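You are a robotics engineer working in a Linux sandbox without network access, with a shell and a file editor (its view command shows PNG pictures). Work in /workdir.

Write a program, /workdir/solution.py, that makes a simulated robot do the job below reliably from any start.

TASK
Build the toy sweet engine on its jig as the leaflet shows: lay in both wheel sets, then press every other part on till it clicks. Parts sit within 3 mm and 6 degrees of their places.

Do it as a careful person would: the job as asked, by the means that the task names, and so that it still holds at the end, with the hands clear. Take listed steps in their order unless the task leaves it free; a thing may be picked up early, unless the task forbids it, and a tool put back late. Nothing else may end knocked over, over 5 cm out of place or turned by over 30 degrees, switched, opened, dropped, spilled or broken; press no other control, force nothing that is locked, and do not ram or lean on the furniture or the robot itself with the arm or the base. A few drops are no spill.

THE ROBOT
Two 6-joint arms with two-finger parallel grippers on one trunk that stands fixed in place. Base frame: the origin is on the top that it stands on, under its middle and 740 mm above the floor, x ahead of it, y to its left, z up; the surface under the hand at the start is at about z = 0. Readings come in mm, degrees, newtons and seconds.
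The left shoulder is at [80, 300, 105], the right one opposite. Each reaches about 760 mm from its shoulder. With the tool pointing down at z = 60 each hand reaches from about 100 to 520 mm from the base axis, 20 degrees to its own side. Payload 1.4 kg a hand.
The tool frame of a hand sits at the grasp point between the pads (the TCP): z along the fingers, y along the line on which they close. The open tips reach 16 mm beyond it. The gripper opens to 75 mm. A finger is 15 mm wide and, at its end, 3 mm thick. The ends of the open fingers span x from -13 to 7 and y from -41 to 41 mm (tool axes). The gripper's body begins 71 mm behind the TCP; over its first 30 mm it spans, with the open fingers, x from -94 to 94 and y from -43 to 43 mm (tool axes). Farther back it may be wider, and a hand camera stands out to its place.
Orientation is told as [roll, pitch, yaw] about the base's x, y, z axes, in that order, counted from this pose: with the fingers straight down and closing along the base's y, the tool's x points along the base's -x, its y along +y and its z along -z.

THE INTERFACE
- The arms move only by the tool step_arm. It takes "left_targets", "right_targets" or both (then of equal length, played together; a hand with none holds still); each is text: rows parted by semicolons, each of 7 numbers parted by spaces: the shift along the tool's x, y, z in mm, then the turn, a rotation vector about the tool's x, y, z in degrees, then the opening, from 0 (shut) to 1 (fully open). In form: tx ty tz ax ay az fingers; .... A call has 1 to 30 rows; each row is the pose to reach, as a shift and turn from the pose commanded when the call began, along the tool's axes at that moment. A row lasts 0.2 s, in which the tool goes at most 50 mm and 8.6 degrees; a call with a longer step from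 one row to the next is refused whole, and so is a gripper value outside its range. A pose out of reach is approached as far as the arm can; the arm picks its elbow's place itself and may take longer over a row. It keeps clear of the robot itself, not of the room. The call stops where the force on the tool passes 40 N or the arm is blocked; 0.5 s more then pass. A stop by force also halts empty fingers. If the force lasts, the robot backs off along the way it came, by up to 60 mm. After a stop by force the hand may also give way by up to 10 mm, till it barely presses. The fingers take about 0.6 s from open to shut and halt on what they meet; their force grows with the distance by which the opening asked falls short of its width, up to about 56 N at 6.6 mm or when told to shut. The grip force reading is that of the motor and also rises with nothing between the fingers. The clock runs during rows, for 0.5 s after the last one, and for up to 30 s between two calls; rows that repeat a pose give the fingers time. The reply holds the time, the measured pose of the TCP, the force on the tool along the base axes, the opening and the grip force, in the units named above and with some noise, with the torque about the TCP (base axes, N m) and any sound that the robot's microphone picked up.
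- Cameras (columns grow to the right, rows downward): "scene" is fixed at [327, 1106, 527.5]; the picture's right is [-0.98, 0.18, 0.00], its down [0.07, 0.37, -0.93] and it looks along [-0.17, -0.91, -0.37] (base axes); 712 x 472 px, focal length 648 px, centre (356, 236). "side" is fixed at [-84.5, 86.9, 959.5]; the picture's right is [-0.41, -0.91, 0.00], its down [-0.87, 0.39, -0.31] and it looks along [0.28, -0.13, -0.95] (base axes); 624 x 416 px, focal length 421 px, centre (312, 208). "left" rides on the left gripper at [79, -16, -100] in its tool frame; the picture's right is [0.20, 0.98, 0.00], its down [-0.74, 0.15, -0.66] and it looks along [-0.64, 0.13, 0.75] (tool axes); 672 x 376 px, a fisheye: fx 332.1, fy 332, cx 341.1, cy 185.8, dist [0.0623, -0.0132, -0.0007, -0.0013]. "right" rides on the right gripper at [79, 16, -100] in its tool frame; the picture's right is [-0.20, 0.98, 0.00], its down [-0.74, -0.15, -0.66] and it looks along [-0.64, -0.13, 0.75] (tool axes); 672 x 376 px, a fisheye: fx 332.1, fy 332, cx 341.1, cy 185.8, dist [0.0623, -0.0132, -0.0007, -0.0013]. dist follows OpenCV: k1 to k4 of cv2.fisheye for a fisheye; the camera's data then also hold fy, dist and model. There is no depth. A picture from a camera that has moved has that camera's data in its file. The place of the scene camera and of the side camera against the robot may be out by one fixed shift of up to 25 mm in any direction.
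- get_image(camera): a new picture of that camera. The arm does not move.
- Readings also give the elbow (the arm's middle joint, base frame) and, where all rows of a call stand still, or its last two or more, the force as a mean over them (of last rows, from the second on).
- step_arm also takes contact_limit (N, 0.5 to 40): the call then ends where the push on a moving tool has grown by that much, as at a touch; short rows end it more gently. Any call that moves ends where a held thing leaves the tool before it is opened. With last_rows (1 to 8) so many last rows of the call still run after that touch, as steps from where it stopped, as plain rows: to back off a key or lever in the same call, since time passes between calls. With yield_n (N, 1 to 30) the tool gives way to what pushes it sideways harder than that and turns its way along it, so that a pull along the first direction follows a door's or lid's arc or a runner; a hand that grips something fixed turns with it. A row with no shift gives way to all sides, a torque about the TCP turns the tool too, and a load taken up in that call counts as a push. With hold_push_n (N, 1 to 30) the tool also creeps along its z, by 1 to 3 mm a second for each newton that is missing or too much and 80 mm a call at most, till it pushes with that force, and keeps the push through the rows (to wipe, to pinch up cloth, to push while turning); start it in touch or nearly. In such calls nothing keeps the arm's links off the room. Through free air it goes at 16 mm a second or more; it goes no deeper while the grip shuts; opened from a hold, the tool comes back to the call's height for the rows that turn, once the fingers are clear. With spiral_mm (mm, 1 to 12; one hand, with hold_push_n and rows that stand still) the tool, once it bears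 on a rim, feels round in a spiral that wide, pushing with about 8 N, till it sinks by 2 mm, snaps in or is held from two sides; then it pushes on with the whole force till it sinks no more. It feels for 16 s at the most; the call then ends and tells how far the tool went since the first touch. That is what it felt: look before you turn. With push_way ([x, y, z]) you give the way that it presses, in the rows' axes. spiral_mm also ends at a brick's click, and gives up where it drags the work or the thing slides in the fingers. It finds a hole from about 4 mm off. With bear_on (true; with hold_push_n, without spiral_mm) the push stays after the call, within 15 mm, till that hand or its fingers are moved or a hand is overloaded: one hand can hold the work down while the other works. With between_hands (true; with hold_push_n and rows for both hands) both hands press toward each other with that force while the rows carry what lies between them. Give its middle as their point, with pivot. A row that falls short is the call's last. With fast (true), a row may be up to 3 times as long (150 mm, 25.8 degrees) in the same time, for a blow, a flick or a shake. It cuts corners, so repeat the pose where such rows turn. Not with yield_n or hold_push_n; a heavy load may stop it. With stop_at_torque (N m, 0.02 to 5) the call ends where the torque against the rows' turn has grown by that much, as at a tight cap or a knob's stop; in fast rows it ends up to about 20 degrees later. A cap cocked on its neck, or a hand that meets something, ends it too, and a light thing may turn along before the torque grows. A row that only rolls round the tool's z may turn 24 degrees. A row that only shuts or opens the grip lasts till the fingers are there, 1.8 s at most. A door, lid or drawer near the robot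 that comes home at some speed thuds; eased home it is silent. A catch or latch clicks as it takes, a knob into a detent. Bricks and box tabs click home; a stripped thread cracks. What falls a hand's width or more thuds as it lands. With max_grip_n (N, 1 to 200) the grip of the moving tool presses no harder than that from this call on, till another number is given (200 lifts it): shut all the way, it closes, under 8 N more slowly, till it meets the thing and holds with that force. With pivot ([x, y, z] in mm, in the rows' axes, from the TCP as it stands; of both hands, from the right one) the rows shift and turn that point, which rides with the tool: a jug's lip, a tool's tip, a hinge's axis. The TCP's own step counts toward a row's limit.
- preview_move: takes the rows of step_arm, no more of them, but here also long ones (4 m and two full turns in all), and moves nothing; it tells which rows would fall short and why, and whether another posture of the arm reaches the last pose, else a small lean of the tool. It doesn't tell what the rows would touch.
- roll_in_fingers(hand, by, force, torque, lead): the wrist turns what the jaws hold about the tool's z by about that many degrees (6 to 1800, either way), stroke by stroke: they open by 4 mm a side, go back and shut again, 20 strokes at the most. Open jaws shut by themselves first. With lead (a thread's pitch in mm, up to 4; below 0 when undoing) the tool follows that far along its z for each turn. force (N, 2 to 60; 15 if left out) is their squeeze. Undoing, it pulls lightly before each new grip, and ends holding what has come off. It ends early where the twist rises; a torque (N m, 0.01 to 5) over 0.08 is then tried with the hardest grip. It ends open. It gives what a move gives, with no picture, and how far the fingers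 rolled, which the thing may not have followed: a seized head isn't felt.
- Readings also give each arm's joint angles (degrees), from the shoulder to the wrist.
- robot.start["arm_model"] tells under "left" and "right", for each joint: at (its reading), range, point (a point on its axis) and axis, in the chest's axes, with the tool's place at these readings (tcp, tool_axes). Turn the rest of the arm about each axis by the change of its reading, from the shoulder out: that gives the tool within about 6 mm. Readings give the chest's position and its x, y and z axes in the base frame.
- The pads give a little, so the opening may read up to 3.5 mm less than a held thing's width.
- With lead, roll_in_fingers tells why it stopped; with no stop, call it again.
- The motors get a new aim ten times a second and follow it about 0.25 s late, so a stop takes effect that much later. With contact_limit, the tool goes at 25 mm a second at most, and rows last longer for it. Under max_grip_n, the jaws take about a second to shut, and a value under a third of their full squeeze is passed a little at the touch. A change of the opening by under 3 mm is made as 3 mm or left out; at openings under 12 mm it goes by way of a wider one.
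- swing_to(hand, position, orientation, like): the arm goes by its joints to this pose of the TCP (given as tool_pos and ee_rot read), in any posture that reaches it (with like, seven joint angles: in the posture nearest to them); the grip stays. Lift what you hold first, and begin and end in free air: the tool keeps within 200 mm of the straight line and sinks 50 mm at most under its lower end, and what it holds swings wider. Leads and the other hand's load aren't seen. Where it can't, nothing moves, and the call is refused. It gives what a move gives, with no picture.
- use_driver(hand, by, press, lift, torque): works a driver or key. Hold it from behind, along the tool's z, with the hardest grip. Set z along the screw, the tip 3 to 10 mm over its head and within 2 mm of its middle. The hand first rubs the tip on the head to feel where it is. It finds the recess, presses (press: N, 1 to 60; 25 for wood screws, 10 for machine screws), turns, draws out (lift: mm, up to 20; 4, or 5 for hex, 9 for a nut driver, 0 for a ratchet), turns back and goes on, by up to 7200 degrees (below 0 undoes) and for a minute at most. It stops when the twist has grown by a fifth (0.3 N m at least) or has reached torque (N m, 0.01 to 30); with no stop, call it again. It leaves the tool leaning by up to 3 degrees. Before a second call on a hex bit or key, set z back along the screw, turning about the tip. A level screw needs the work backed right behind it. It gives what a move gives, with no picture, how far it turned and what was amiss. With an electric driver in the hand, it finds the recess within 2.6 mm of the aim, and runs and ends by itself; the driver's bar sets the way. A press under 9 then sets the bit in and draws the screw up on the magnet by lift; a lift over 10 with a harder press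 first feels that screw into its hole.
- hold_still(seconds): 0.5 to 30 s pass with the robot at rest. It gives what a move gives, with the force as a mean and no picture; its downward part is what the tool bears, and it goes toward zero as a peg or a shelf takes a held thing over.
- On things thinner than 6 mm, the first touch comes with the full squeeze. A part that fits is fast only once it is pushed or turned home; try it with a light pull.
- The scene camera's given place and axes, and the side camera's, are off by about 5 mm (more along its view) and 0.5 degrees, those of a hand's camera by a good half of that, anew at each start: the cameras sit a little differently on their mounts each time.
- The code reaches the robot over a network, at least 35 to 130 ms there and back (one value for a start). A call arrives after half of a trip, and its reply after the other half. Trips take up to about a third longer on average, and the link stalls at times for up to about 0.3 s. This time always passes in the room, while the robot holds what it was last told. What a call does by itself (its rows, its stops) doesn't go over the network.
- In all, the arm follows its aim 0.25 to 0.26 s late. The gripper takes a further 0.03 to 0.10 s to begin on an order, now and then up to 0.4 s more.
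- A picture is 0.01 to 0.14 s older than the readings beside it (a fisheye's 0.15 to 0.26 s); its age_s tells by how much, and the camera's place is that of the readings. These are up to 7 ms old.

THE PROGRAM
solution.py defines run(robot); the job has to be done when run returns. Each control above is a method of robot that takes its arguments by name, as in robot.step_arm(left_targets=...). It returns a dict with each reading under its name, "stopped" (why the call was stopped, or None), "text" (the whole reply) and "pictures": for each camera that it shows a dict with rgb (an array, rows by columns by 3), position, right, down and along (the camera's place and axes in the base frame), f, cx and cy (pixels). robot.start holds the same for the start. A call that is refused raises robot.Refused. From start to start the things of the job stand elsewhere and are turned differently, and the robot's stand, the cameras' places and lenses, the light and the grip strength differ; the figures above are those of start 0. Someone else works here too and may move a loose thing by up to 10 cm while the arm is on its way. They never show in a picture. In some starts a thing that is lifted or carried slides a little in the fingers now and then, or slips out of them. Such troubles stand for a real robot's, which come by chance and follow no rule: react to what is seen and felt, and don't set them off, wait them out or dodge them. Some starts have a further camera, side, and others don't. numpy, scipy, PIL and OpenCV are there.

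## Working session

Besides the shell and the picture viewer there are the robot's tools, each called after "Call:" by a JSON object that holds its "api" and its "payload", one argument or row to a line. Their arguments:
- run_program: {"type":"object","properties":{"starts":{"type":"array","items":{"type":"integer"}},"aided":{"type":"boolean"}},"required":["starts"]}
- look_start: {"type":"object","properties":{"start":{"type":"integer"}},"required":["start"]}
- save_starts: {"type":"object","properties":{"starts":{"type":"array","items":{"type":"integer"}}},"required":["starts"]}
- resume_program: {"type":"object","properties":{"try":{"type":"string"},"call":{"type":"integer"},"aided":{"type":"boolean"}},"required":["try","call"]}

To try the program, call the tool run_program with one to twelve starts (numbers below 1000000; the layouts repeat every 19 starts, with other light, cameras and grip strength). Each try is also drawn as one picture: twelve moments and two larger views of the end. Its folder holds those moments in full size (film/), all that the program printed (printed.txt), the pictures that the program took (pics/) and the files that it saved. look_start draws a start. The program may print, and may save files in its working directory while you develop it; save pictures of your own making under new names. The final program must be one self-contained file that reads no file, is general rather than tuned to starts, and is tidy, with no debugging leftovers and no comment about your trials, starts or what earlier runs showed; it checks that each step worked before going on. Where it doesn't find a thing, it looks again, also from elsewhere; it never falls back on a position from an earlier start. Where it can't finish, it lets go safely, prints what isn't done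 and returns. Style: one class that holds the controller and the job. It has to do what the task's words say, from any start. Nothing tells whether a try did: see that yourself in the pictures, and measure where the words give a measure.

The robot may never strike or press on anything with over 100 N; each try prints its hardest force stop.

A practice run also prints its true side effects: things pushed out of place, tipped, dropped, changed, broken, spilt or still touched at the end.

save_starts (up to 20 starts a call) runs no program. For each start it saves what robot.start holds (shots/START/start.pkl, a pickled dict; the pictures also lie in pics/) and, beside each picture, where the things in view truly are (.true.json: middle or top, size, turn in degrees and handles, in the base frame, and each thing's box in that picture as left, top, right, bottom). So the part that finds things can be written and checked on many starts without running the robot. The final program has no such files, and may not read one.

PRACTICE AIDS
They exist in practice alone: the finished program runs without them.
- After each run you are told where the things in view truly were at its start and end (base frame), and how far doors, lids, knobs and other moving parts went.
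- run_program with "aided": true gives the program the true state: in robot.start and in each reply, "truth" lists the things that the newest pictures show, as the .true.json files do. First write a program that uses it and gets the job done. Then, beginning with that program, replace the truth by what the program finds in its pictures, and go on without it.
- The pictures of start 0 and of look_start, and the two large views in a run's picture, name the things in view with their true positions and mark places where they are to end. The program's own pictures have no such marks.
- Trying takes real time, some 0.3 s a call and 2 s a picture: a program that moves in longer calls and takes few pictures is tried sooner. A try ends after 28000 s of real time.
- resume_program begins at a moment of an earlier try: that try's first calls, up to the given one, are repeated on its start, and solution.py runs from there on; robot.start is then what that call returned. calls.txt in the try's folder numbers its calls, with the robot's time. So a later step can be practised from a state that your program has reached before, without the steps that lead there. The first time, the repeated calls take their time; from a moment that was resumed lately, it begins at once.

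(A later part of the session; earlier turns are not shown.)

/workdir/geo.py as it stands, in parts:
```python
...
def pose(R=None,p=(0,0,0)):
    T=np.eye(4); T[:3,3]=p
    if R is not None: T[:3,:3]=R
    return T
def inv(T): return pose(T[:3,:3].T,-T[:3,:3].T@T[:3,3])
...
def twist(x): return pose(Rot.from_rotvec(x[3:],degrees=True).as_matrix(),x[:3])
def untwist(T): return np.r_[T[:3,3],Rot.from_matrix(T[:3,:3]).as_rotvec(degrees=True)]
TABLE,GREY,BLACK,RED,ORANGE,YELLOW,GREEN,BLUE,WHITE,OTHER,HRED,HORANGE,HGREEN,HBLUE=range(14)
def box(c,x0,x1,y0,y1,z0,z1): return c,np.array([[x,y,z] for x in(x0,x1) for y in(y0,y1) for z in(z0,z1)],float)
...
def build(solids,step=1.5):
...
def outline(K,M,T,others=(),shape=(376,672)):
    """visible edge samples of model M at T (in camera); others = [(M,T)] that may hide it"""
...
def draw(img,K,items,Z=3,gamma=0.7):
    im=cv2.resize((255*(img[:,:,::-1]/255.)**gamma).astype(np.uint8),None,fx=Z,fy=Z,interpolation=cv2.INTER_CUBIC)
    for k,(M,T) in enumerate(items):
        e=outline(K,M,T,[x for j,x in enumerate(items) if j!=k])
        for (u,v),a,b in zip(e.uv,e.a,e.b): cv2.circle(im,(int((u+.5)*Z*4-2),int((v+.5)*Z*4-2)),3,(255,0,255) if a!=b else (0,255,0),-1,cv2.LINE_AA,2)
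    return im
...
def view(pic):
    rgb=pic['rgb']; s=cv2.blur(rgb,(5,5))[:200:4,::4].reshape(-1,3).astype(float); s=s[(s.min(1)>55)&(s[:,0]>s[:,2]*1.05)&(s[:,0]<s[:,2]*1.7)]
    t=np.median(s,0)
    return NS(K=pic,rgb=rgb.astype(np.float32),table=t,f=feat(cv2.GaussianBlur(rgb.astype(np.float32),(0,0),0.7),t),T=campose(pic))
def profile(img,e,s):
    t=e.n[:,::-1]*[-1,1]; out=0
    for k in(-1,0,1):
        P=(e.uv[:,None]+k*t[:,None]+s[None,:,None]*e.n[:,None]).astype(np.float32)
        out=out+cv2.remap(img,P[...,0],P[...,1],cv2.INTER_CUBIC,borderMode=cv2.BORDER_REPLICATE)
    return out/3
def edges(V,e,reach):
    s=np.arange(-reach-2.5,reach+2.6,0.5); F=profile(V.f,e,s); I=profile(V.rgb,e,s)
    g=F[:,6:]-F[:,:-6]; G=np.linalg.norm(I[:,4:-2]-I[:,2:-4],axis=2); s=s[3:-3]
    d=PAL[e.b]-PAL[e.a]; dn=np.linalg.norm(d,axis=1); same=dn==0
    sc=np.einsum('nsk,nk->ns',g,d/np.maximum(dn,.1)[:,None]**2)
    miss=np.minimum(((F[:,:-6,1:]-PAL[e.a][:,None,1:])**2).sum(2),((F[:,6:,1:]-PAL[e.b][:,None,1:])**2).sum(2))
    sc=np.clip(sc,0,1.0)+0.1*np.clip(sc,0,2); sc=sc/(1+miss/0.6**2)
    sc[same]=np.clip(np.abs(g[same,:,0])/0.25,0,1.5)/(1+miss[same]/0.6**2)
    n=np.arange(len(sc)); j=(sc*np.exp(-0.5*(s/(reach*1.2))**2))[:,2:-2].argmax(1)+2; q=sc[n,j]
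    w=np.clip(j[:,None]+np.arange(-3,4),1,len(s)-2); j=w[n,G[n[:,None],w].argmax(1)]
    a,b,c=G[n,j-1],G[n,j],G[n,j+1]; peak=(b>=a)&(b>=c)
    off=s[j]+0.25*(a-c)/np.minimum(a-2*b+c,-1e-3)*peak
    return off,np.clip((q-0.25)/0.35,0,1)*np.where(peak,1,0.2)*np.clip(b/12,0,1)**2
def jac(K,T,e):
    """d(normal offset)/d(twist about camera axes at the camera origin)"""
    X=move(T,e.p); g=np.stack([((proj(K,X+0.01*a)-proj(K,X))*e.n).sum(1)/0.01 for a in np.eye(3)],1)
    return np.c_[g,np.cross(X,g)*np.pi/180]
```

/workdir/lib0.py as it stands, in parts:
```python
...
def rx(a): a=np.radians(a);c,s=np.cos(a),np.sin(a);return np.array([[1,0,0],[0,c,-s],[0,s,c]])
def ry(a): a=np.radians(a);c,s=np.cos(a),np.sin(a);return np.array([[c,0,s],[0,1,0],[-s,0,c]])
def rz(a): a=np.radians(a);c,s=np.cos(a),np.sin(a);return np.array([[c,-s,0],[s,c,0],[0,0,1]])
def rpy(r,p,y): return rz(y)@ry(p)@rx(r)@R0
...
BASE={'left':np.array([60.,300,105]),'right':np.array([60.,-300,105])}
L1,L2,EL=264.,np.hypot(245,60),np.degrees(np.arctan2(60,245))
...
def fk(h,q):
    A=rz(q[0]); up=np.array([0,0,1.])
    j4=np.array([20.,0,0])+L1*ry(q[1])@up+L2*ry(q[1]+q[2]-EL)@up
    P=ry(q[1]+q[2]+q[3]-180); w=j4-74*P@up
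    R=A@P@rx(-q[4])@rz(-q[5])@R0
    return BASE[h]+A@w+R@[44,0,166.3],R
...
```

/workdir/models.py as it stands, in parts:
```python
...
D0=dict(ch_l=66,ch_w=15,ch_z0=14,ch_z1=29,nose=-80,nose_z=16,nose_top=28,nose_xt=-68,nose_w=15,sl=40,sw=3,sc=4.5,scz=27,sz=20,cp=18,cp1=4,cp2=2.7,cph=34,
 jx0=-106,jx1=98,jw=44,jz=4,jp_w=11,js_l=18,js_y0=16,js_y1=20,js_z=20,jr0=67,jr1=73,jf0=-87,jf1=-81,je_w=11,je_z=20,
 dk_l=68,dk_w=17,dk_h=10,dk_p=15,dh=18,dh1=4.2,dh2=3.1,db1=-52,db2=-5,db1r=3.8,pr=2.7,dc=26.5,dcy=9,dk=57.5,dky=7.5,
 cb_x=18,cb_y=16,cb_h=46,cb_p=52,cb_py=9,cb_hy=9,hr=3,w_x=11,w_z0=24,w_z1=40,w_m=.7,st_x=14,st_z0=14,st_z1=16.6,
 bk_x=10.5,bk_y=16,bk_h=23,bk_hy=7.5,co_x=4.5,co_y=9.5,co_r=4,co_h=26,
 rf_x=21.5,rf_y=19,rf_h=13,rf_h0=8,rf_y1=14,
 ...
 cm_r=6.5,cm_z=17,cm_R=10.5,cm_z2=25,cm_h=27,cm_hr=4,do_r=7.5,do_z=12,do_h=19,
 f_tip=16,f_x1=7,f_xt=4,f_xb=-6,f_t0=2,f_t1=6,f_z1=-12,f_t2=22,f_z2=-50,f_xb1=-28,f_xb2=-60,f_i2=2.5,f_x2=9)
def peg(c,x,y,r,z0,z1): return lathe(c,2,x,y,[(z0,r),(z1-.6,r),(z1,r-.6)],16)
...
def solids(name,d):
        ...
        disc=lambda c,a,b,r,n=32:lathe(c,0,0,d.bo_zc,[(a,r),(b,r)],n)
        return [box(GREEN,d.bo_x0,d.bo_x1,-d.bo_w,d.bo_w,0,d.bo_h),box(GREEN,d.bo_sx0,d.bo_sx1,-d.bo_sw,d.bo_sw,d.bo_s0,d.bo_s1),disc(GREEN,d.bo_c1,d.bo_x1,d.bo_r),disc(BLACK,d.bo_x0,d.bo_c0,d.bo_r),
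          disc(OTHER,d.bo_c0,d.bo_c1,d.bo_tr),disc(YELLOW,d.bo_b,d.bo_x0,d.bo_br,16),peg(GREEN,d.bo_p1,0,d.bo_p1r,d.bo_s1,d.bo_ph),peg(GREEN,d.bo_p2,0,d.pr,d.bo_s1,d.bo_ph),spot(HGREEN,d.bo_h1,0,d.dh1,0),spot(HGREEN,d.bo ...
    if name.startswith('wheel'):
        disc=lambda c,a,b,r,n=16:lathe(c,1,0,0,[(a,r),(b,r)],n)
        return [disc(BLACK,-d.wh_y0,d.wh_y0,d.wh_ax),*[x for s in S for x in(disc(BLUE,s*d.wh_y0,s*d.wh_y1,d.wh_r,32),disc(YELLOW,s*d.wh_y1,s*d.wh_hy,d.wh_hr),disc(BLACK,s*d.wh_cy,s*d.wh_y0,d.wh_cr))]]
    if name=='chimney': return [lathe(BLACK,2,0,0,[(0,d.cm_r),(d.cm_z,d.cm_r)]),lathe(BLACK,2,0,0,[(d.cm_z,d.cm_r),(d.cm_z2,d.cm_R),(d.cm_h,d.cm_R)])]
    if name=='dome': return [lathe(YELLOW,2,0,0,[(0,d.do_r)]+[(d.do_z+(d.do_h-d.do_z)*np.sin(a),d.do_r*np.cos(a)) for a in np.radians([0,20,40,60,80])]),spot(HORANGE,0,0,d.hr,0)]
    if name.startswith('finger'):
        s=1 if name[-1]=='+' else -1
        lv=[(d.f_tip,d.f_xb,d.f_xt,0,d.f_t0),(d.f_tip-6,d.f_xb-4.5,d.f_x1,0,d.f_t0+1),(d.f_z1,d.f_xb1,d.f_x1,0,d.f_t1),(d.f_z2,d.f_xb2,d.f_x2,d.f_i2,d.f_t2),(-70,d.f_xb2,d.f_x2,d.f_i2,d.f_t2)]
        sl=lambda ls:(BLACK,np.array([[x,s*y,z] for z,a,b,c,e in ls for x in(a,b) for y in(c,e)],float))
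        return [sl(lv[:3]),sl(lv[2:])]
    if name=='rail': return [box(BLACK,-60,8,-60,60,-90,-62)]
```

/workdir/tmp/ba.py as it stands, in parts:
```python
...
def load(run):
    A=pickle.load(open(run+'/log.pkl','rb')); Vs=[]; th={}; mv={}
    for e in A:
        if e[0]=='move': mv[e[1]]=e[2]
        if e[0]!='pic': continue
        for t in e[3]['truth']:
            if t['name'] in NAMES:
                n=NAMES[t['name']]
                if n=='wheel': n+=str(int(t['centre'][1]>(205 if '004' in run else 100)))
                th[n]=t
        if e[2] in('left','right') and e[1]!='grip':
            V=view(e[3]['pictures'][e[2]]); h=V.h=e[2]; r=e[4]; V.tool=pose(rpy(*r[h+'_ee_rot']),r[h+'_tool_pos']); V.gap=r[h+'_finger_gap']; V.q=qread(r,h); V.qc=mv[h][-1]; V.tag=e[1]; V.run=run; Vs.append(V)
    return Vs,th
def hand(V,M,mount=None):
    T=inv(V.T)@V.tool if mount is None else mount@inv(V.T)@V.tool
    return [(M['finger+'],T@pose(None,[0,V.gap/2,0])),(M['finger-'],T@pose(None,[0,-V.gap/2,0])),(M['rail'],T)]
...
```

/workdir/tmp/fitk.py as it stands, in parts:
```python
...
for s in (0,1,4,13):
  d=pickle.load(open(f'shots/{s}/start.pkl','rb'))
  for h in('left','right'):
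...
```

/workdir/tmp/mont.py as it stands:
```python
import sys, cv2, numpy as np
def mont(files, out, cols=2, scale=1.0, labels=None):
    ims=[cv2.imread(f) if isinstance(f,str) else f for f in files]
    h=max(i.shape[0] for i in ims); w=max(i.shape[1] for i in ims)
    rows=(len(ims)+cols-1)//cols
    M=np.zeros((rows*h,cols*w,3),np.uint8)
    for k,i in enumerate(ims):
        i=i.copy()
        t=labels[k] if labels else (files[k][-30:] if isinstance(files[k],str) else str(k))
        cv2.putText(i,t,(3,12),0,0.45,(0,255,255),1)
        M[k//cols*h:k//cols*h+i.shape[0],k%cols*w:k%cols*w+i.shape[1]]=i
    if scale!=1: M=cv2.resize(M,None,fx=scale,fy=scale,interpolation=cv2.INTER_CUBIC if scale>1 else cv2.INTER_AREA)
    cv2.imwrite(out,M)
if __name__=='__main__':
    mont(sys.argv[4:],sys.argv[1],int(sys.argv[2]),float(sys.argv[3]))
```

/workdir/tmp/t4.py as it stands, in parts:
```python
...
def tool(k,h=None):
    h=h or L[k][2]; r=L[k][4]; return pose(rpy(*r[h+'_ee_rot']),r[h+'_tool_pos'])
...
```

View /workdir/tmp/a.png

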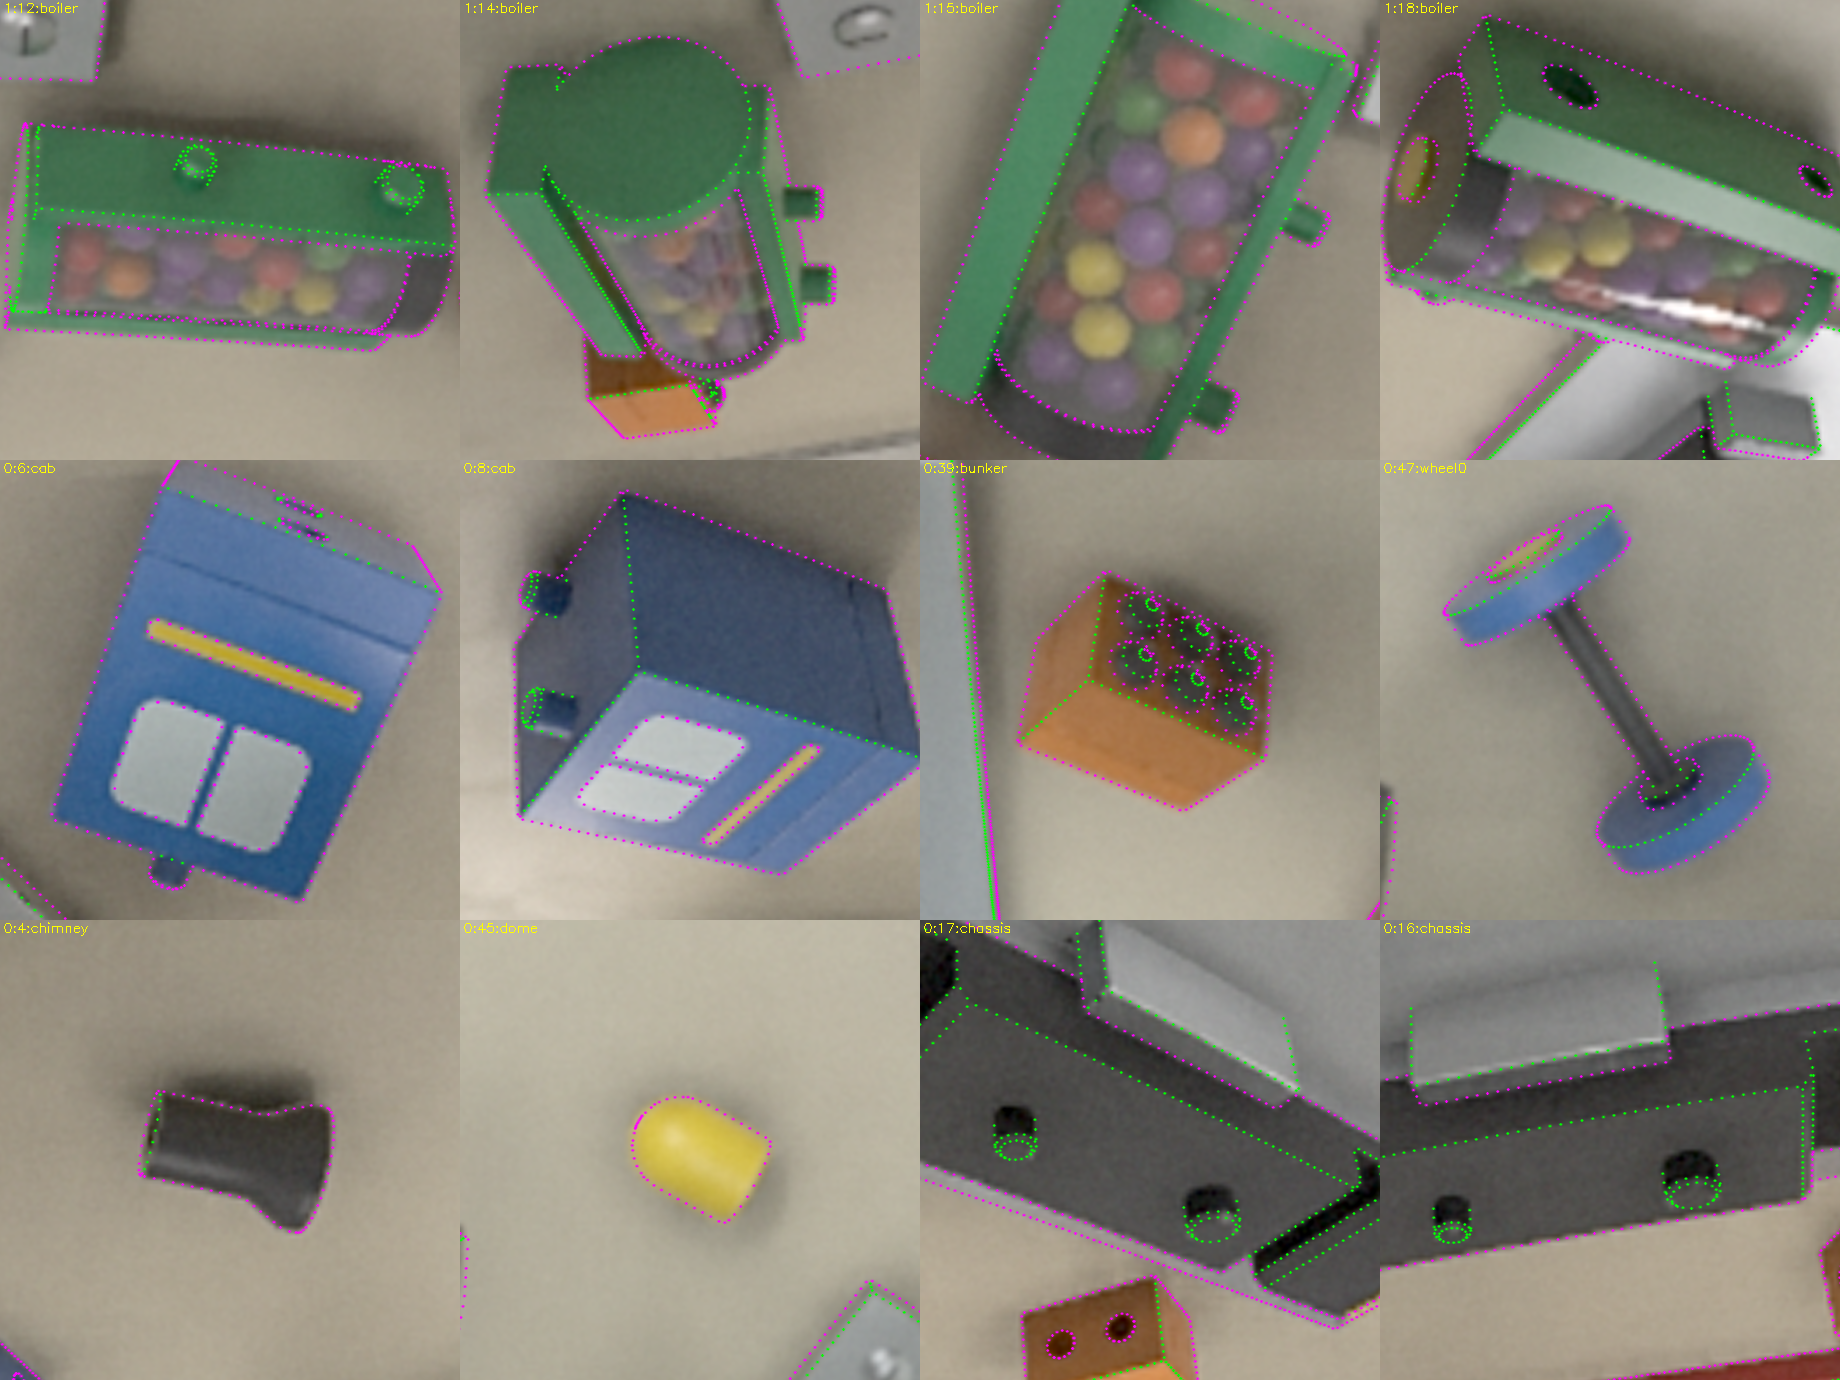

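```bash
cd /workdir
python3 - <<'E'
s=open('/workdir/geo.py').read()
s=s.replace("I=profile(V.rgb,e,s)","I=profile((V.rgb/140)**GAM*np.float32(140/GAM),e,s)").replace("def profile(","GAM=2.2\ndef profile(")
s=s.replace("*np.clip(b/12,0,1)**2","*np.clip(b/12/((I[n,j+3].mean(1).clip(1)*GAM/140)**(1-1/GAM)),0,1)**2")
open('/workdir/geo.py','w').write(s)
E
RE="(2,2,2)" python3 tmp/ba2.py tmp/ba1.pkl tmp/ba2.pkl "D0.update(ch_z1=28,dk_h=9,jz=5)"
cat > tmp/kin.py <<'E'
from ba import *
from lib0 import fk
from scipy.optimize import least_squares
S,D=pickle.load(open('tmp/ba2.pkl','rb'))
def torque(h,q):
    # gravity torques from point masses
    from lib0 import L1,L2,EL,BASE
    def U(q):
        p,R=fk(h,q); z3=L1*np.cos(np.radians(q[1])); z4=z3+L2*np.cos(np.radians(q[1]+q[2]-EL)); w=(p-R@[44,0,166.3])[2]-105
        return 1.4*z3/2+1.0*(z3+z4)/2+0.45*(z4+w)/2+0.4*w+0.75*((p+R@[-35,0,-85])[2]-105)
    return np.array([-(U(q+.01*a)-U(q))/np.radians(.01)*9.81e-3 for a in np.eye(6)])
if __name__=='__main__':
  for Vs,W,th in S:
    for h in('left','right'):
        vs=[V for V in Vs if V.h==h and V.n>500 and V.tag!='finger']; tq=[torque(h,V.q) for V in vs]
        def res(x,mode):
            out=[]
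            for V,t in zip(vs,tq):
                q=V.q+x[:6]
                if mode>0: q=q+x[12:18]*t
                if mode>1: q=q+x[18:24]*np.sign(V.q-V.qc)
                if mode>2: q=q+x[24:30]*np.tanh(t/0.05)
                if mode>3: q=q+x[30:36]*V.q/50
                T=V.tool@inv(pose(*fk(h,V.q)[::-1]))@pose(*fk(h,q)[::-1])
                d=untwist(inv(T)@inv(V.C)@inv(inv(V.tool)@V.T@twist(x[6:12]))); out.append(d*[1,1,1,3,3,3])
            return np.r_[np.ravel(out),x*.05]
        for mode in range(5):
            f=least_squares(res,np.zeros(36),args=(mode,),loss='soft_l1',f_scale=.5); r=f.fun[:-36].reshape(-1,6)/[1,1,1,3,3,3]
            print(h,len(vs),mode,'rms',r.std(0),'off',f.x[:6],'mount',f.x[6:12],*([f.x[12+6*i:18+6*i] for i in range(mode)]))
E
python3 tmp/kin.py
```

```text
2 0.498 [np.float64(0.06), np.float64(0.06), np.float64(0.07), np.float64(0.07)]
2 0.498 [np.float64(0.04), np.float64(0.05), np.float64(0.06), np.float64(0.06)]
2 0.498 [np.float64(0.04), np.float64(0.05), np.float64(0.06), np.float64(0.06)]
{'chassis': 0.52, 'chimney': 0.51, 'jig': 0.6, 'boiler': 0.51, 'wheel0': 0.39, 'wheel1': 0.4, 'roof': 0.29, 'cab': 0.37, 'deck': 0.46, 'dome': 0.49, 'bunker': 0.47}
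ch_l=66.09 ch_w=15.03 ch_z0=14.68 ch_z1=28.61 nose=-80.20 nose_z=17.10 nose_top=27.89 nose_xt=-66.19 nose_w=15.03 sl=40.00 sw=3.26 sc=5.20 scz=26.63 sz=19.54 cp=18.01 cp1=4.04 cp2=2.82 cph=34.26 jx0=-104.60 jx1=99.63 jw=44.67 jz=5.52 jp_w=11.00 js_l=17.75 js_y0=15.88 js_y1=20.60 js_z=20.91 jr0=66.31 jr1=73.47 jf0=-87.79 jf1=-80.62 je_w=11.84 je_z=18.92 dk_l=67.84 dk_w=16.96 dk_h=8.90 dk_p=14.73 dh=17.98 dh1=4.49 dh2=3.28 db1=-51.93 db2=-6.01 db1r=4.00 pr=2.74 dc=25.03 dcy=8.99 dk=55.99 dky=7.02 cb_x=17.80 cb_y=15.91 cb_h=45.70 cb_p=51.92 cb_py=10.42 cb_hy=9.07 hr=3.28 w_x=11.60 w_z0=25.06 w_z1=40.71 w_m=0.86 st_x=13.64 st_z0=15.64 st_z1=17.85 bk_x=10.42 bk_y=15.87 bk_h=22.56 bk_hy=7.01 co_x=4.68 co_y=9.18 co_r=3.99 co_h=26.16 rf_x=21.44 rf_y=18.95 rf_h=12.95 rf_h0=7.84 rf_y1=14.13 bo_x0=-34.24 bo_x1=33.85 bo_w=10.75 bo_h=8.10 bo_zc=21.86 bo_r=14.91 bo_c0=-26.98 bo_c1=28.80 bo_tr=14.40 bo_sw=6.97 bo_s0=34.79 bo_s1=38.80 bo_sx0=-33.01 bo_sx1=32.64 bo_p1=-22.22 bo_p2=9.89 bo_p1r=3.45 bo_ph=44.79 bo_h1=-22.26 bo_h2=23.79 bo_b=-36.21 bo_br=4.60 wh_r=14.00 wh_y0=18.51 wh_y1=23.56 wh_ax=2.47 wh_hr=5.98 wh_hy=24.50 wh_cr=5.03 wh_cy=16.17 cm_r=6.84 cm_z=17.19 cm_R=10.47 cm_z2=24.77 cm_h=26.78 cm_hr=4.00 do_r=7.49 do_z=11.67 do_h=19.04
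chassis in jig [-0.04  0.   -0.66 -0.01  0.   -0.13] tilts [np.float64(80.2), np.float64(81.2), np.float64(89.6)] [np.float64(15.0), np.float64(8.86), np.float64(7.56)]
chassis in jig [ 0.11  0.07 -0.66 -0.    0.    0.01] tilts [np.float64(79.9), np.float64(81.8), np.float64(85.6)] [np.float64(14.92), np.float64(8.81), np.float64(8.23)]
left 20 0 rms [1.57 1.87 1.97 0.36 0.54 0.58] off [ 0.17  1.11  1.04 -0.61 -1.38  0.06] mount [ 3.95  4.93 -8.43  0.23 -1.72  2.19]
left 20 1 rms [1.82 1.4  1.51 0.31 0.22 0.57] off [ 0.15  1.68 -1.13  0.69 -1.35  2.94] mount [-1.72 -0.52 -5.6  -0.38  0.08 -0.06] [ 0.   -0.08  0.18  1.17  2.42 -0.5 ]
left 20 2 rms [1.82 1.08 1.55 0.21 0.2  0.31] off [ 0.07  1.39 -1.3   0.79 -1.46  4.74] mount [-6.52 -1.39 -6.07 -0.3   1.74 -1.71] [-0.   -0.04  0.17  0.67  1.1   0.45] [ 0.14 -0.01 -0.15  0.13  0.3   0.75]
left 20 3 rms [1.69 1.08 1.54 0.21 0.19 0.31] off [ 0.07  0.69 -0.59  0.83 -1.46  4.97] mount [-7.03 -1.4  -6.01 -0.3   1.88 -1.9 ] [ 0.   -0.03  0.15  0.16  2.7   0.05] [ 0.14 -0.01 -0.15  0.06  0.26  0.74] [ 0.    0.69 -0.59  0.26 -0.27  1.  ]
left 20 4 rms [1.59 1.01 1.45 0.18 0.17 0.34] off [-0.24  0.48 -1.19  3.04 -1.44  4.76] mount [-6.48 -2.56 -4.9  -0.48  1.76 -1.79] [ 0.    0.04  0.22 -1.06 -1.43 -0.13] [ 0.05 -0.04 -0.16  0.02  0.24  0.88] [-0.    0.48 -1.19  0.31 -0.42 -2.57] [-0.33 -0.2   0.25 -1.39 -2.31  0.12]
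right 22 0 rms [0.65 1.26 1.06 0.32 0.47 0.43] off [ 0.06 -0.17  2.66 -2.98 -0.53 -4.11] mount [13.29 12.03 -3.4   0.06 -4.37  4.77]
right 22 1 rms [0.66 1.06 1.05 0.3  0.26 0.44] off [ 0.07 -0.96  1.61 -1.4  -0.45  2.02] mount [-0.18  5.26  0.76 -0.29 -0.17  0.34] [-0.    0.06 -0.06  1.07  1.85  1.94]
right 22 2 rms [0.75 0.81 0.94 0.14 0.23 0.25] off [ 0.06 -1.24  1.71 -1.48 -0.43  1.9 ] mount [-0.27  5.58  0.47 -0.21 -0.08  0.29] [ 0.    0.09 -0.06  0.65  0.66 -0.25] [0.09 0.11 0.11 0.28 0.29 0.46]
right 22 3 rms [0.7  0.76 0.93 0.13 0.24 0.25] off [ 0.06 -0.68  0.86 -1.6  -0.44  1.15] mount [ 1.23  6.15  0.08 -0.18 -0.59  0.84] [-0.    0.1  -0.02 -0.14  2.13  0.  ] [0.09 0.13 0.14 0.31 0.27 0.46] [ 0.   -0.68  0.86  0.28 -0.28 -0.01]
right 22 4 rms [0.58 0.64 0.86 0.12 0.23 0.28] off [-0.29 -0.64  1.14 -0.86 -0.44  1.92] mount [-0.33  6.22  0.11 -0.19 -0.04  0.21] [-0.    0.1   0.01 -0.85 -1.71 -0.12] [0.12 0.16 0.19 0.4  0.24 0.51] [ 0.   -0.64  1.14  0.36 -0.18 -2.36] [ 0.31 -0.34 -0.34 -0.56 -1.29  0.04]
left 12 0 rms [2.13 2.14 2.98 0.43 0.46 0.75] off [-1.22 -0.84  2.07 -3.08 -0.22 -1.18] mount [ 2.36  6.73 -2.42  0.37 -1.2   1.76]
left 12 1 rms [1.94 1.73 2.64 0.44 0.32 0.75] off [-1.09 -2.69  1.79 -1.65 -0.11  2.16] mount [-4.04 -0.13  2.14  0.12  0.76 -0.78] [-0.    0.15 -0.18  1.84  3.38 -0.77]
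left 12 2 rms [1.91 1.65 2.56 0.33 0.17 0.33] off [-1.18 -2.52  0.69 -1.68 -0.09 -1.39] mount [ 3.04  1.39  1.8   0.01 -1.04  1.64] [-0.    0.13  0.07  1.09  1.66 -3.66] [0.01 0.03 0.32 0.6  0.25 0.76]
left 12 3 rms [1.91 1.63 2.53 0.33 0.16 0.2 ] off [-1.19 -1.26  0.23 -1.63 -0.09 -1.9 ] mount [ 4.35  1.37  1.87  0.01 -1.44  2.08] [-0.    0.14  0.1   1.18  2.06 -0.44] [0.01 0.02 0.29 0.58 0.27 0.79] [ -0.    -1.26   0.23  -0.06  -0.09 -17.71]
left 12 4 rms [1.82 1.33 2.53 0.39 0.14 0.2 ] off [-1.05 -1.17  1.18 -4.29  0.02 -2.46] mount [ 5.47  2.69  1.8  -0.24 -1.63  2.6 ] [ 0.    0.13 -0.1   3.61  2.43 -0.42] [0.   0.08 0.37 0.87 0.43 0.92] [ -0.    -1.18   1.18  -0.54   0.42 -16.19] [ 0.13 -0.25 -0.27  1.99  1.41  0.18]
right 19 0 rms [1.3  1.64 1.74 0.29 0.48 0.51] off [ 0.34  0.7   0.21 -0.1   1.11 -1.9 ] mount [-4.    3.61 -1.11  0.2   0.54 -0.74]
right 19 1 rms [0.98 1.09 1.09 0.27 0.22 0.49] off [ 0.32  1.27 -1.65  0.68  1.01 -1.2 ] mount [-5.86  0.48  1.5  -0.14  1.09 -1.34] [-0.   -0.09  0.18  1.15  1.63  3.43]
right 19 2 rms [0.88 0.98 1.12 0.26 0.19 0.32] off [ 0.31  1.39 -2.02  0.47  1.04 -2.83] mount [-2.99  0.79  0.59 -0.11  0.25 -0.38] [-0.   -0.1   0.28  1.01  1.12  3.25] [ 0.12 -0.06  0.04  0.04  0.13  0.45]
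right 19 3 rms [0.93 1.   1.12 0.25 0.18 0.23] off [ 0.31 -2.84 -0.94  0.53  1.04 -2.8 ] mount [-2.93  0.56  0.58  0.    0.24 -0.38] [-0.   -0.1   0.23  0.96  2.4   0.37] [ 0.09 -0.07  0.01  0.06  0.09  0.44] [-0.    4.21 -0.94  0.01 -0.33 10.52]
right 19 4 rms [0.72 0.69 1.   0.24 0.17 0.24] off [ 0.62 -0.14 -2.73  2.56  1.02 -4.04] mount [-0.55 -0.5   1.38 -0.22 -0.49  0.47] [-0.   -0.42  0.72 -0.55 -0.77  0.34] [ 0.06 -0.06  0.08  0.08  0.11  0.55] [ 0.    3.15 -2.74  0.08 -0.31  9.69] [-0.39  2.59  0.36 -1.27 -1.67 -0.04]
```

```bash
cd /workdir; cat > tmp/kin2.py <<'E'
from kin import *
from lib0 import BASE,L1,L2,EL
def frames(h,q):
    up=np.array([0,0,1.]); A=rz(q[0]); p2=BASE[h]+A@[20,0,0]; A2=A@ry(q[1]); p3=p2+L1*A2@up; A3=A2@ry(q[2]-EL); p4=p3+L2*A3@up; A4=A@ry(q[1]+q[2]+q[3]-180); p5=p4-74*A4@up; A5=A4@rx(-q[4])
    return [(BASE[h],A,up),(p2,A2,A[:,1]),(p3,A3,A[:,1]),(p4,A4,A[:,1]),(p5,A5,-A4[:,0]),(p5,A5@rz(-q[5]),-A5[:,2])]
def design(V,h):
    F=frames(h,V.q); R,p=V.tool[:3,:3],V.tool[:3,3]; t=torque(h,V.q); B={}
    rot=lambda o,a:np.r_[R.T@np.cross(a,p-o)*np.pi/180,R.T@a]; lin=lambda a:np.r_[R.T@a,0,0,0]
    Jq=np.array([rot(o,a) for o,_,a in F]).T
    B['off']=Jq,2; B['flex']=Jq*t,np.array([1,.3,.3,2,2,2]); B['play']=Jq*np.sign(V.q-V.qc),.5; B['play2']=Jq*np.clip(V.q-V.qc,-2,2),.5; B['gplay']=Jq*np.tanh(t/.1),.5
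    B['mount']=np.array([*[lin(a) for a in V.T[:3,:3].T],*[rot(V.T[:3,3],a) for a in V.T[:3,:3].T]]).T,np.array([2.5,2.5,2.5,.3,.3,.3])
    B['base']=np.array([*[lin(a) for a in np.eye(3)],*[rot(BASE[h],a) for a in np.eye(3)[:2]]]).T,np.array([3,3,3,.5,.5])
    B['len']=np.array([lin(F[i][1][:,2]) for i in(1,2,3,4)]).T,2
    B['gain']=Jq*V.q/50,1
    B['sin']=np.c_[Jq*np.sin(np.radians(V.q)),Jq*np.cos(np.radians(V.q))],1
    for m in(2,3,4): B['sin%d'%m]=np.c_[Jq*np.sin(m*np.radians(V.q)),Jq*np.cos(m*np.radians(V.q))],.5
    B['tilt']=np.array([rot(F[i][0],a) for i in(1,2,3,4) for a in(F[i][1][:,0],F[i][1][:,2])]).T,.5
    return B
if __name__=='__main__':
  data=[]
  for Vs,W,th in S:
    for h in('left','right'):
        vs=[V for V in Vs if V.h==h and V.n>500 and V.tag!='finger']
        data.append(([design(V,h) for V in vs],np.array([untwist(inv(V.tool)@inv(V.C)@inv(V.T)@V.tool) for V in vs])))
  base=['off','flex','play','mount']
  for use in [base]+[base+[k] for k in('base','len','gain','sin','sin2','sin3','sin4','tilt','gplay','play2')]+[base+['base',k] for k in('len','gain','sin','sin2','tilt','gplay')]:
    out=[];X=[]
    for Bs,y in data:
        A=np.array([np.hstack([B[k][0]*B[k][1] for k in use]) for B in Bs]); w=np.array([1,1,1,4,4,4.])/.6; A=A*w[:,None]; yy=y*w; r=[]
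        for i in range(len(y)):
            m=np.arange(len(y))!=i; a=A[m].reshape(-1,A.shape[2]); x=np.linalg.solve(a.T@a+np.eye(a.shape[1]),a.T@yy[m].ravel()); r.append((yy[i]-A[i]@x)/w)
        out+=r; X.append({k:v*Bs[0][k][1] for k,v in zip(use,np.split(x,np.cumsum([Bs[0][k][0].shape[1] for k in use])))})
    print(use[4:],np.array(out).std(0),np.median(np.abs(out),0))
    if use==base+['base']:
        for x in X: print('   ',x)
E
python3 tmp/kin2.py
```

```text
[] [1.76 1.52 1.91 0.32 0.25 0.35] [1.01 1.02 0.93 0.16 0.18 0.21]
['base'] [1.54 1.01 0.82 0.25 0.24 0.28] [0.55 0.48 0.3  0.14 0.15 0.14]
    {'off': array([ 0.09,  0.59,  0.16,  1.08, -0.85,  2.23]), 'flex': array([ 0.  ,  0.01, -0.03,  0.51,  1.82,  0.03]), 'play': array([ 0.08,  0.03, -0.06,  0.33,  0.29,  0.6 ]), 'mount': array([-0.59, -2.44, -4.92, -0.37,  0.01,  0.09]), 'base': array([ 3.  , -1.27,  0.62,  0.4 , -0.52])}
    {'off': array([-0.32,  0.29,  0.09, -1.48, -0.85,  1.84]), 'flex': array([ 0.  ,  0.02,  0.1 ,  0.65,  1.1 , -0.01]), 'play': array([0.14, 0.05, 0.05, 0.19, 0.24, 0.52]), 'mount': array([-0.93,  4.77,  0.93, -0.16,  0.12,  0.22]), 'base': array([-3.33, -2.17,  1.09, -0.03, -0.63])}
    {'off': array([ 0.08,  0.03, -0.45, -1.62,  0.71,  1.49]), 'flex': array([ 0.  ,  0.06, -0.03,  1.07,  1.17, -0.13]), 'play': array([0.1 , 0.06, 0.09, 0.32, 0.26, 0.64]), 'mount': array([-0.17,  4.66,  0.49,  0.18, -0.11, -0.05]), 'base': array([-10.69,   0.52,  -2.42,   0.17,  -0.99])}
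    {'off': array([ 0.07,  0.23,  0.36,  0.45,  0.63, -3.38]), 'flex': array([ 0.  ,  0.01, -0.  ,  1.16,  1.02,  0.38]), 'play': array([0.09, 0.01, 0.02, 0.12, 0.29, 0.49]), 'mount': array([-1.67,  0.92,  0.  , -0.13,  0.13,  0.07]), 'base': array([ 3.36,  3.11, -0.01, -0.12, -0.59])}
['len'] [1.73 1.52 1.76 0.29 0.25 0.34] [1.03 0.95 0.85 0.17 0.19 0.24]
['gain'] [1.83 1.64 1.89 0.33 0.26 0.38] [0.87 0.96 0.93 0.19 0.18 0.23]
['sin'] [1.75 1.52 1.87 0.33 0.26 0.4 ] [0.88 0.91 1.03 0.2  0.19 0.2 ]
['sin2'] [1.65 1.49 1.83 0.32 0.27 0.38] [0.88 0.87 1.08 0.18 0.2  0.22]
['sin3'] [1.58 1.64 1.85 0.31 0.28 0.47] [0.85 0.88 1.08 0.18 0.19 0.26]
['sin4'] [1.66 1.73 1.9  0.31 0.3  0.42] [0.89 0.95 1.07 0.19 0.19 0.21]
['tilt'] [1.72 1.51 1.88 0.3  0.27 0.31] [1.06 0.88 0.92 0.18 0.21 0.19]
['gplay'] [1.8  1.53 1.92 0.32 0.27 0.36] [0.95 0.96 0.95 0.15 0.21 0.19]
['play2'] [1.8  1.65 2.03 0.36 0.27 0.35] [1.11 1.01 0.94 0.2  0.22 0.21]
['base', 'len'] [1.53 1.12 0.82 0.24 0.24 0.27] [0.53 0.51 0.33 0.13 0.15 0.14]
['base', 'gain'] [1.54 1.12 0.81 0.26 0.25 0.3 ] [0.57 0.45 0.28 0.14 0.14 0.13]
['base', 'sin'] [1.47 1.03 0.81 0.25 0.24 0.31] [0.61 0.44 0.4  0.13 0.13 0.14]
['base', 'sin2'] [1.42 0.95 0.79 0.24 0.24 0.28] [0.62 0.48 0.36 0.14 0.15 0.16]
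['base', 'tilt'] [1.54 1.08 0.87 0.26 0.25 0.29] [0.57 0.55 0.32 0.14 0.16 0.17]
['base', 'gplay'] [1.51 0.87 0.83 0.23 0.3  0.28] [0.57 0.48 0.3  0.14 0.14 0.14]
```

```bash
cd /workdir
python3 - <<'E'
s=open('/workdir/models.py').read()
i=s.index("    if name.startswith('finger')")
s=s[:i]+'''    if name.startswith('finger'):
        s=1 if name[-1]=='+' else -1
        lv=[(d.f_tip,d.f_xb,d.f_xt,d.f_i0,d.f_t0),(d.f_z0,d.f_xb0,d.f_x1,d.f_i0,d.f_t00),(d.f_z1,d.f_xb1,d.f_x11,d.f_i1,d.f_t1),(-48,d.f_xb2,d.f_x2,d.f_i2,d.f_t2)]
        sl=lambda ls:(BLACK,np.array([[x,s*y,z] for z,a,b,c,e in ls for x in(a,b) for y in(c,e)],float))
        return [sl(lv[:3]),sl(lv[2:])]
    if name=='rail': return [box(BLACK,-60,10,-65,65,-90,-58)]
'''
s=s.replace("f_i2=2.5,","f_i2=2.5,f_i0=0,f_i1=0,f_z0=10,f_xb0=-10.5,f_t00=3,f_x11=7,")
open('/workdir/models.py','w').write(s)
E
cat > tmp/fing.py <<'E'
from ba import *
S,D=pickle.load(open('tmp/ba2.pkl','rb')); D={**D0,**{k:v for k,v in D.items() if k[:2]!='f_'}}
Vs=[V for V in S[1][0] if V.tag=='finger']
for V in Vs: V.g='a'+V.h
for s in range(19):
    r=pickle.load(open(f'shots/{s}/start.pkl','rb'))
    for h in('left','right'):
        V=view(r['pictures'][h]); V.h=h; V.tool=pose(rpy(*r[h+'_ee_rot']),r[h+'_tool_pos']); V.gap=r[h+'_finger_gap']; V.g=f'{s}{h}'; Vs.append(V)
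print('given mounts',np.array([(inv(V.tool)@V.T)[:3,3]*[1,1 if V.h=='right' else -1,1] for V in Vs[12:]]).mean(0),np.array([(inv(V.tool)@V.T)[:3,3]*[1,1 if V.h=='right' else -1,1] for V in Vs[12:]]).std(0))
G={V.g:np.eye(4) for V in Vs}; keys=[k for k in D if k[:2]=='f_']
for reach in(14,12,8,6,4,3,3,2,2,2):
    M={n:build(solids(n,D)) for n in('finger+','finger-','rail')}; JJ=[];R=[];Wt=[]; gi={g:len(keys)+6*i for i,g in enumerate(G)}; col=len(keys)+6*len(G)
    dV={n:[(np.vstack([V for _,V in solids(n,{**D,k:D[k]+.01})])-M[n].verts)/.01 for k in keys] for n in M}
    for V in Vs:
        it=hand(V,M,G[V.g])
        for j,n in enumerate(('finger+','finger-')):
            m,T=it[j]; e=outline(V.K,m,T,it[:j]+it[j+1:]); off,q=edges(V,e,reach); J=jac(V.K,T,e); g=J[:,:3]@T[:3,:3]; A=np.zeros((len(q),col))
            ab=m.ab[e.i]; f=m.fr[e.i][:,None]
            for c,v in enumerate(dV[n]): A[:,c]=((v[ab[:,0]]*(1-f)+v[ab[:,1]]*f)*g).sum(1)
            A[:,gi[V.g]:gi[V.g]+6]=J; JJ.append(A); R.append(off); Wt.append(q*e.w*(e.p[:,2]>-44)*np.where(e.crease,0.3*(reach<4),1))
    J,r,w=map(np.concatenate,(JJ,R,Wt)); p=np.r_[np.full(len(keys),1/4.),np.tile([1/6.]*3+[1/.07]*3,len(G))]
    p[keys.index('f_i0')]=100
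    x0=np.r_[[D[k]-D0[k] for k in keys],np.ravel([untwist(G[g]) for g in G])]; x=np.zeros(col)
    if reach>8: p[:len(keys)]=1e4
    for i in range(5):
        u=w/(1+((r-J@x)/(reach*(.6 if i<2 else .22)))**2)/3
        x=np.linalg.solve(J.T@(J*u[:,None])+np.diag(p),J.T@(u*r)-p*x0)
    for j,k in enumerate(keys): D[k]+=x[j]
    for g in G: G[g]=twist(x[gi[g]:gi[g]+6])@G[g]
    print(reach,np.sqrt(np.average(np.minimum((r-J@x)**2,4),weights=w)).round(2),end='; ')
print(' '.join('%s=%.2f'%(k,D[k]) for k in keys)); X=np.array([untwist(G[g]) for g in G]); print(X.mean(0),X.std(0),np.abs(X).max(0))
tm=np.array([(inv(V.tool)@V.T@inv(G[V.g]))[:3,3]*[1,1 if V.h=='right' else -1,1] for V in Vs[12:]]); print('true mounts',tm.mean(0),tm.std(0))
M={n:build(solids(n,D)) for n in('finger+','finger-','rail')}
mont([draw(V.rgb,V.K,hand(V,M,G[V.g]),Z=2.4,gamma=.5)[250:,300:1450] for V in(Vs[0],Vs[8],Vs[10],Vs[31])],'tmp/a.png',2,.8)
pickle.dump((S,D),open('tmp/ba3.pkl','wb'))
E
python3 tmp/fing.py
```

```text
given mounts [ 78.34  16.47 -99.53] [1.07 0.21 0.39]
14 0.99; 12 0.96; 8 0.46; 6 0.43; 4 0.43; 3 0.46; 3 0.46; 2 0.42; 2 0.39; 2 0.39; f_tip=16.16 f_x1=6.45 f_xt=6.29 f_xb=-4.45 f_t0=2.89 f_t1=7.57 f_z1=-11.16 f_t2=22.80 f_z2=-50.00 f_xb1=-29.53 f_xb2=-62.05 f_i2=2.93 f_i0=-0.10 f_i1=0.71 f_z0=6.70 f_xb0=-13.68 f_t00=4.47 f_x11=6.54 f_x2=6.64
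[ 0.15  0.13  0.11 -0.   -0.02 -0.02] [1.76 2.1  3.48 0.07 0.09 0.13] [3.99 4.47 7.87 0.15 0.27 0.41]
true mounts [ 78.7   16.2  -99.45] [2.9  1.77 2.43]
```

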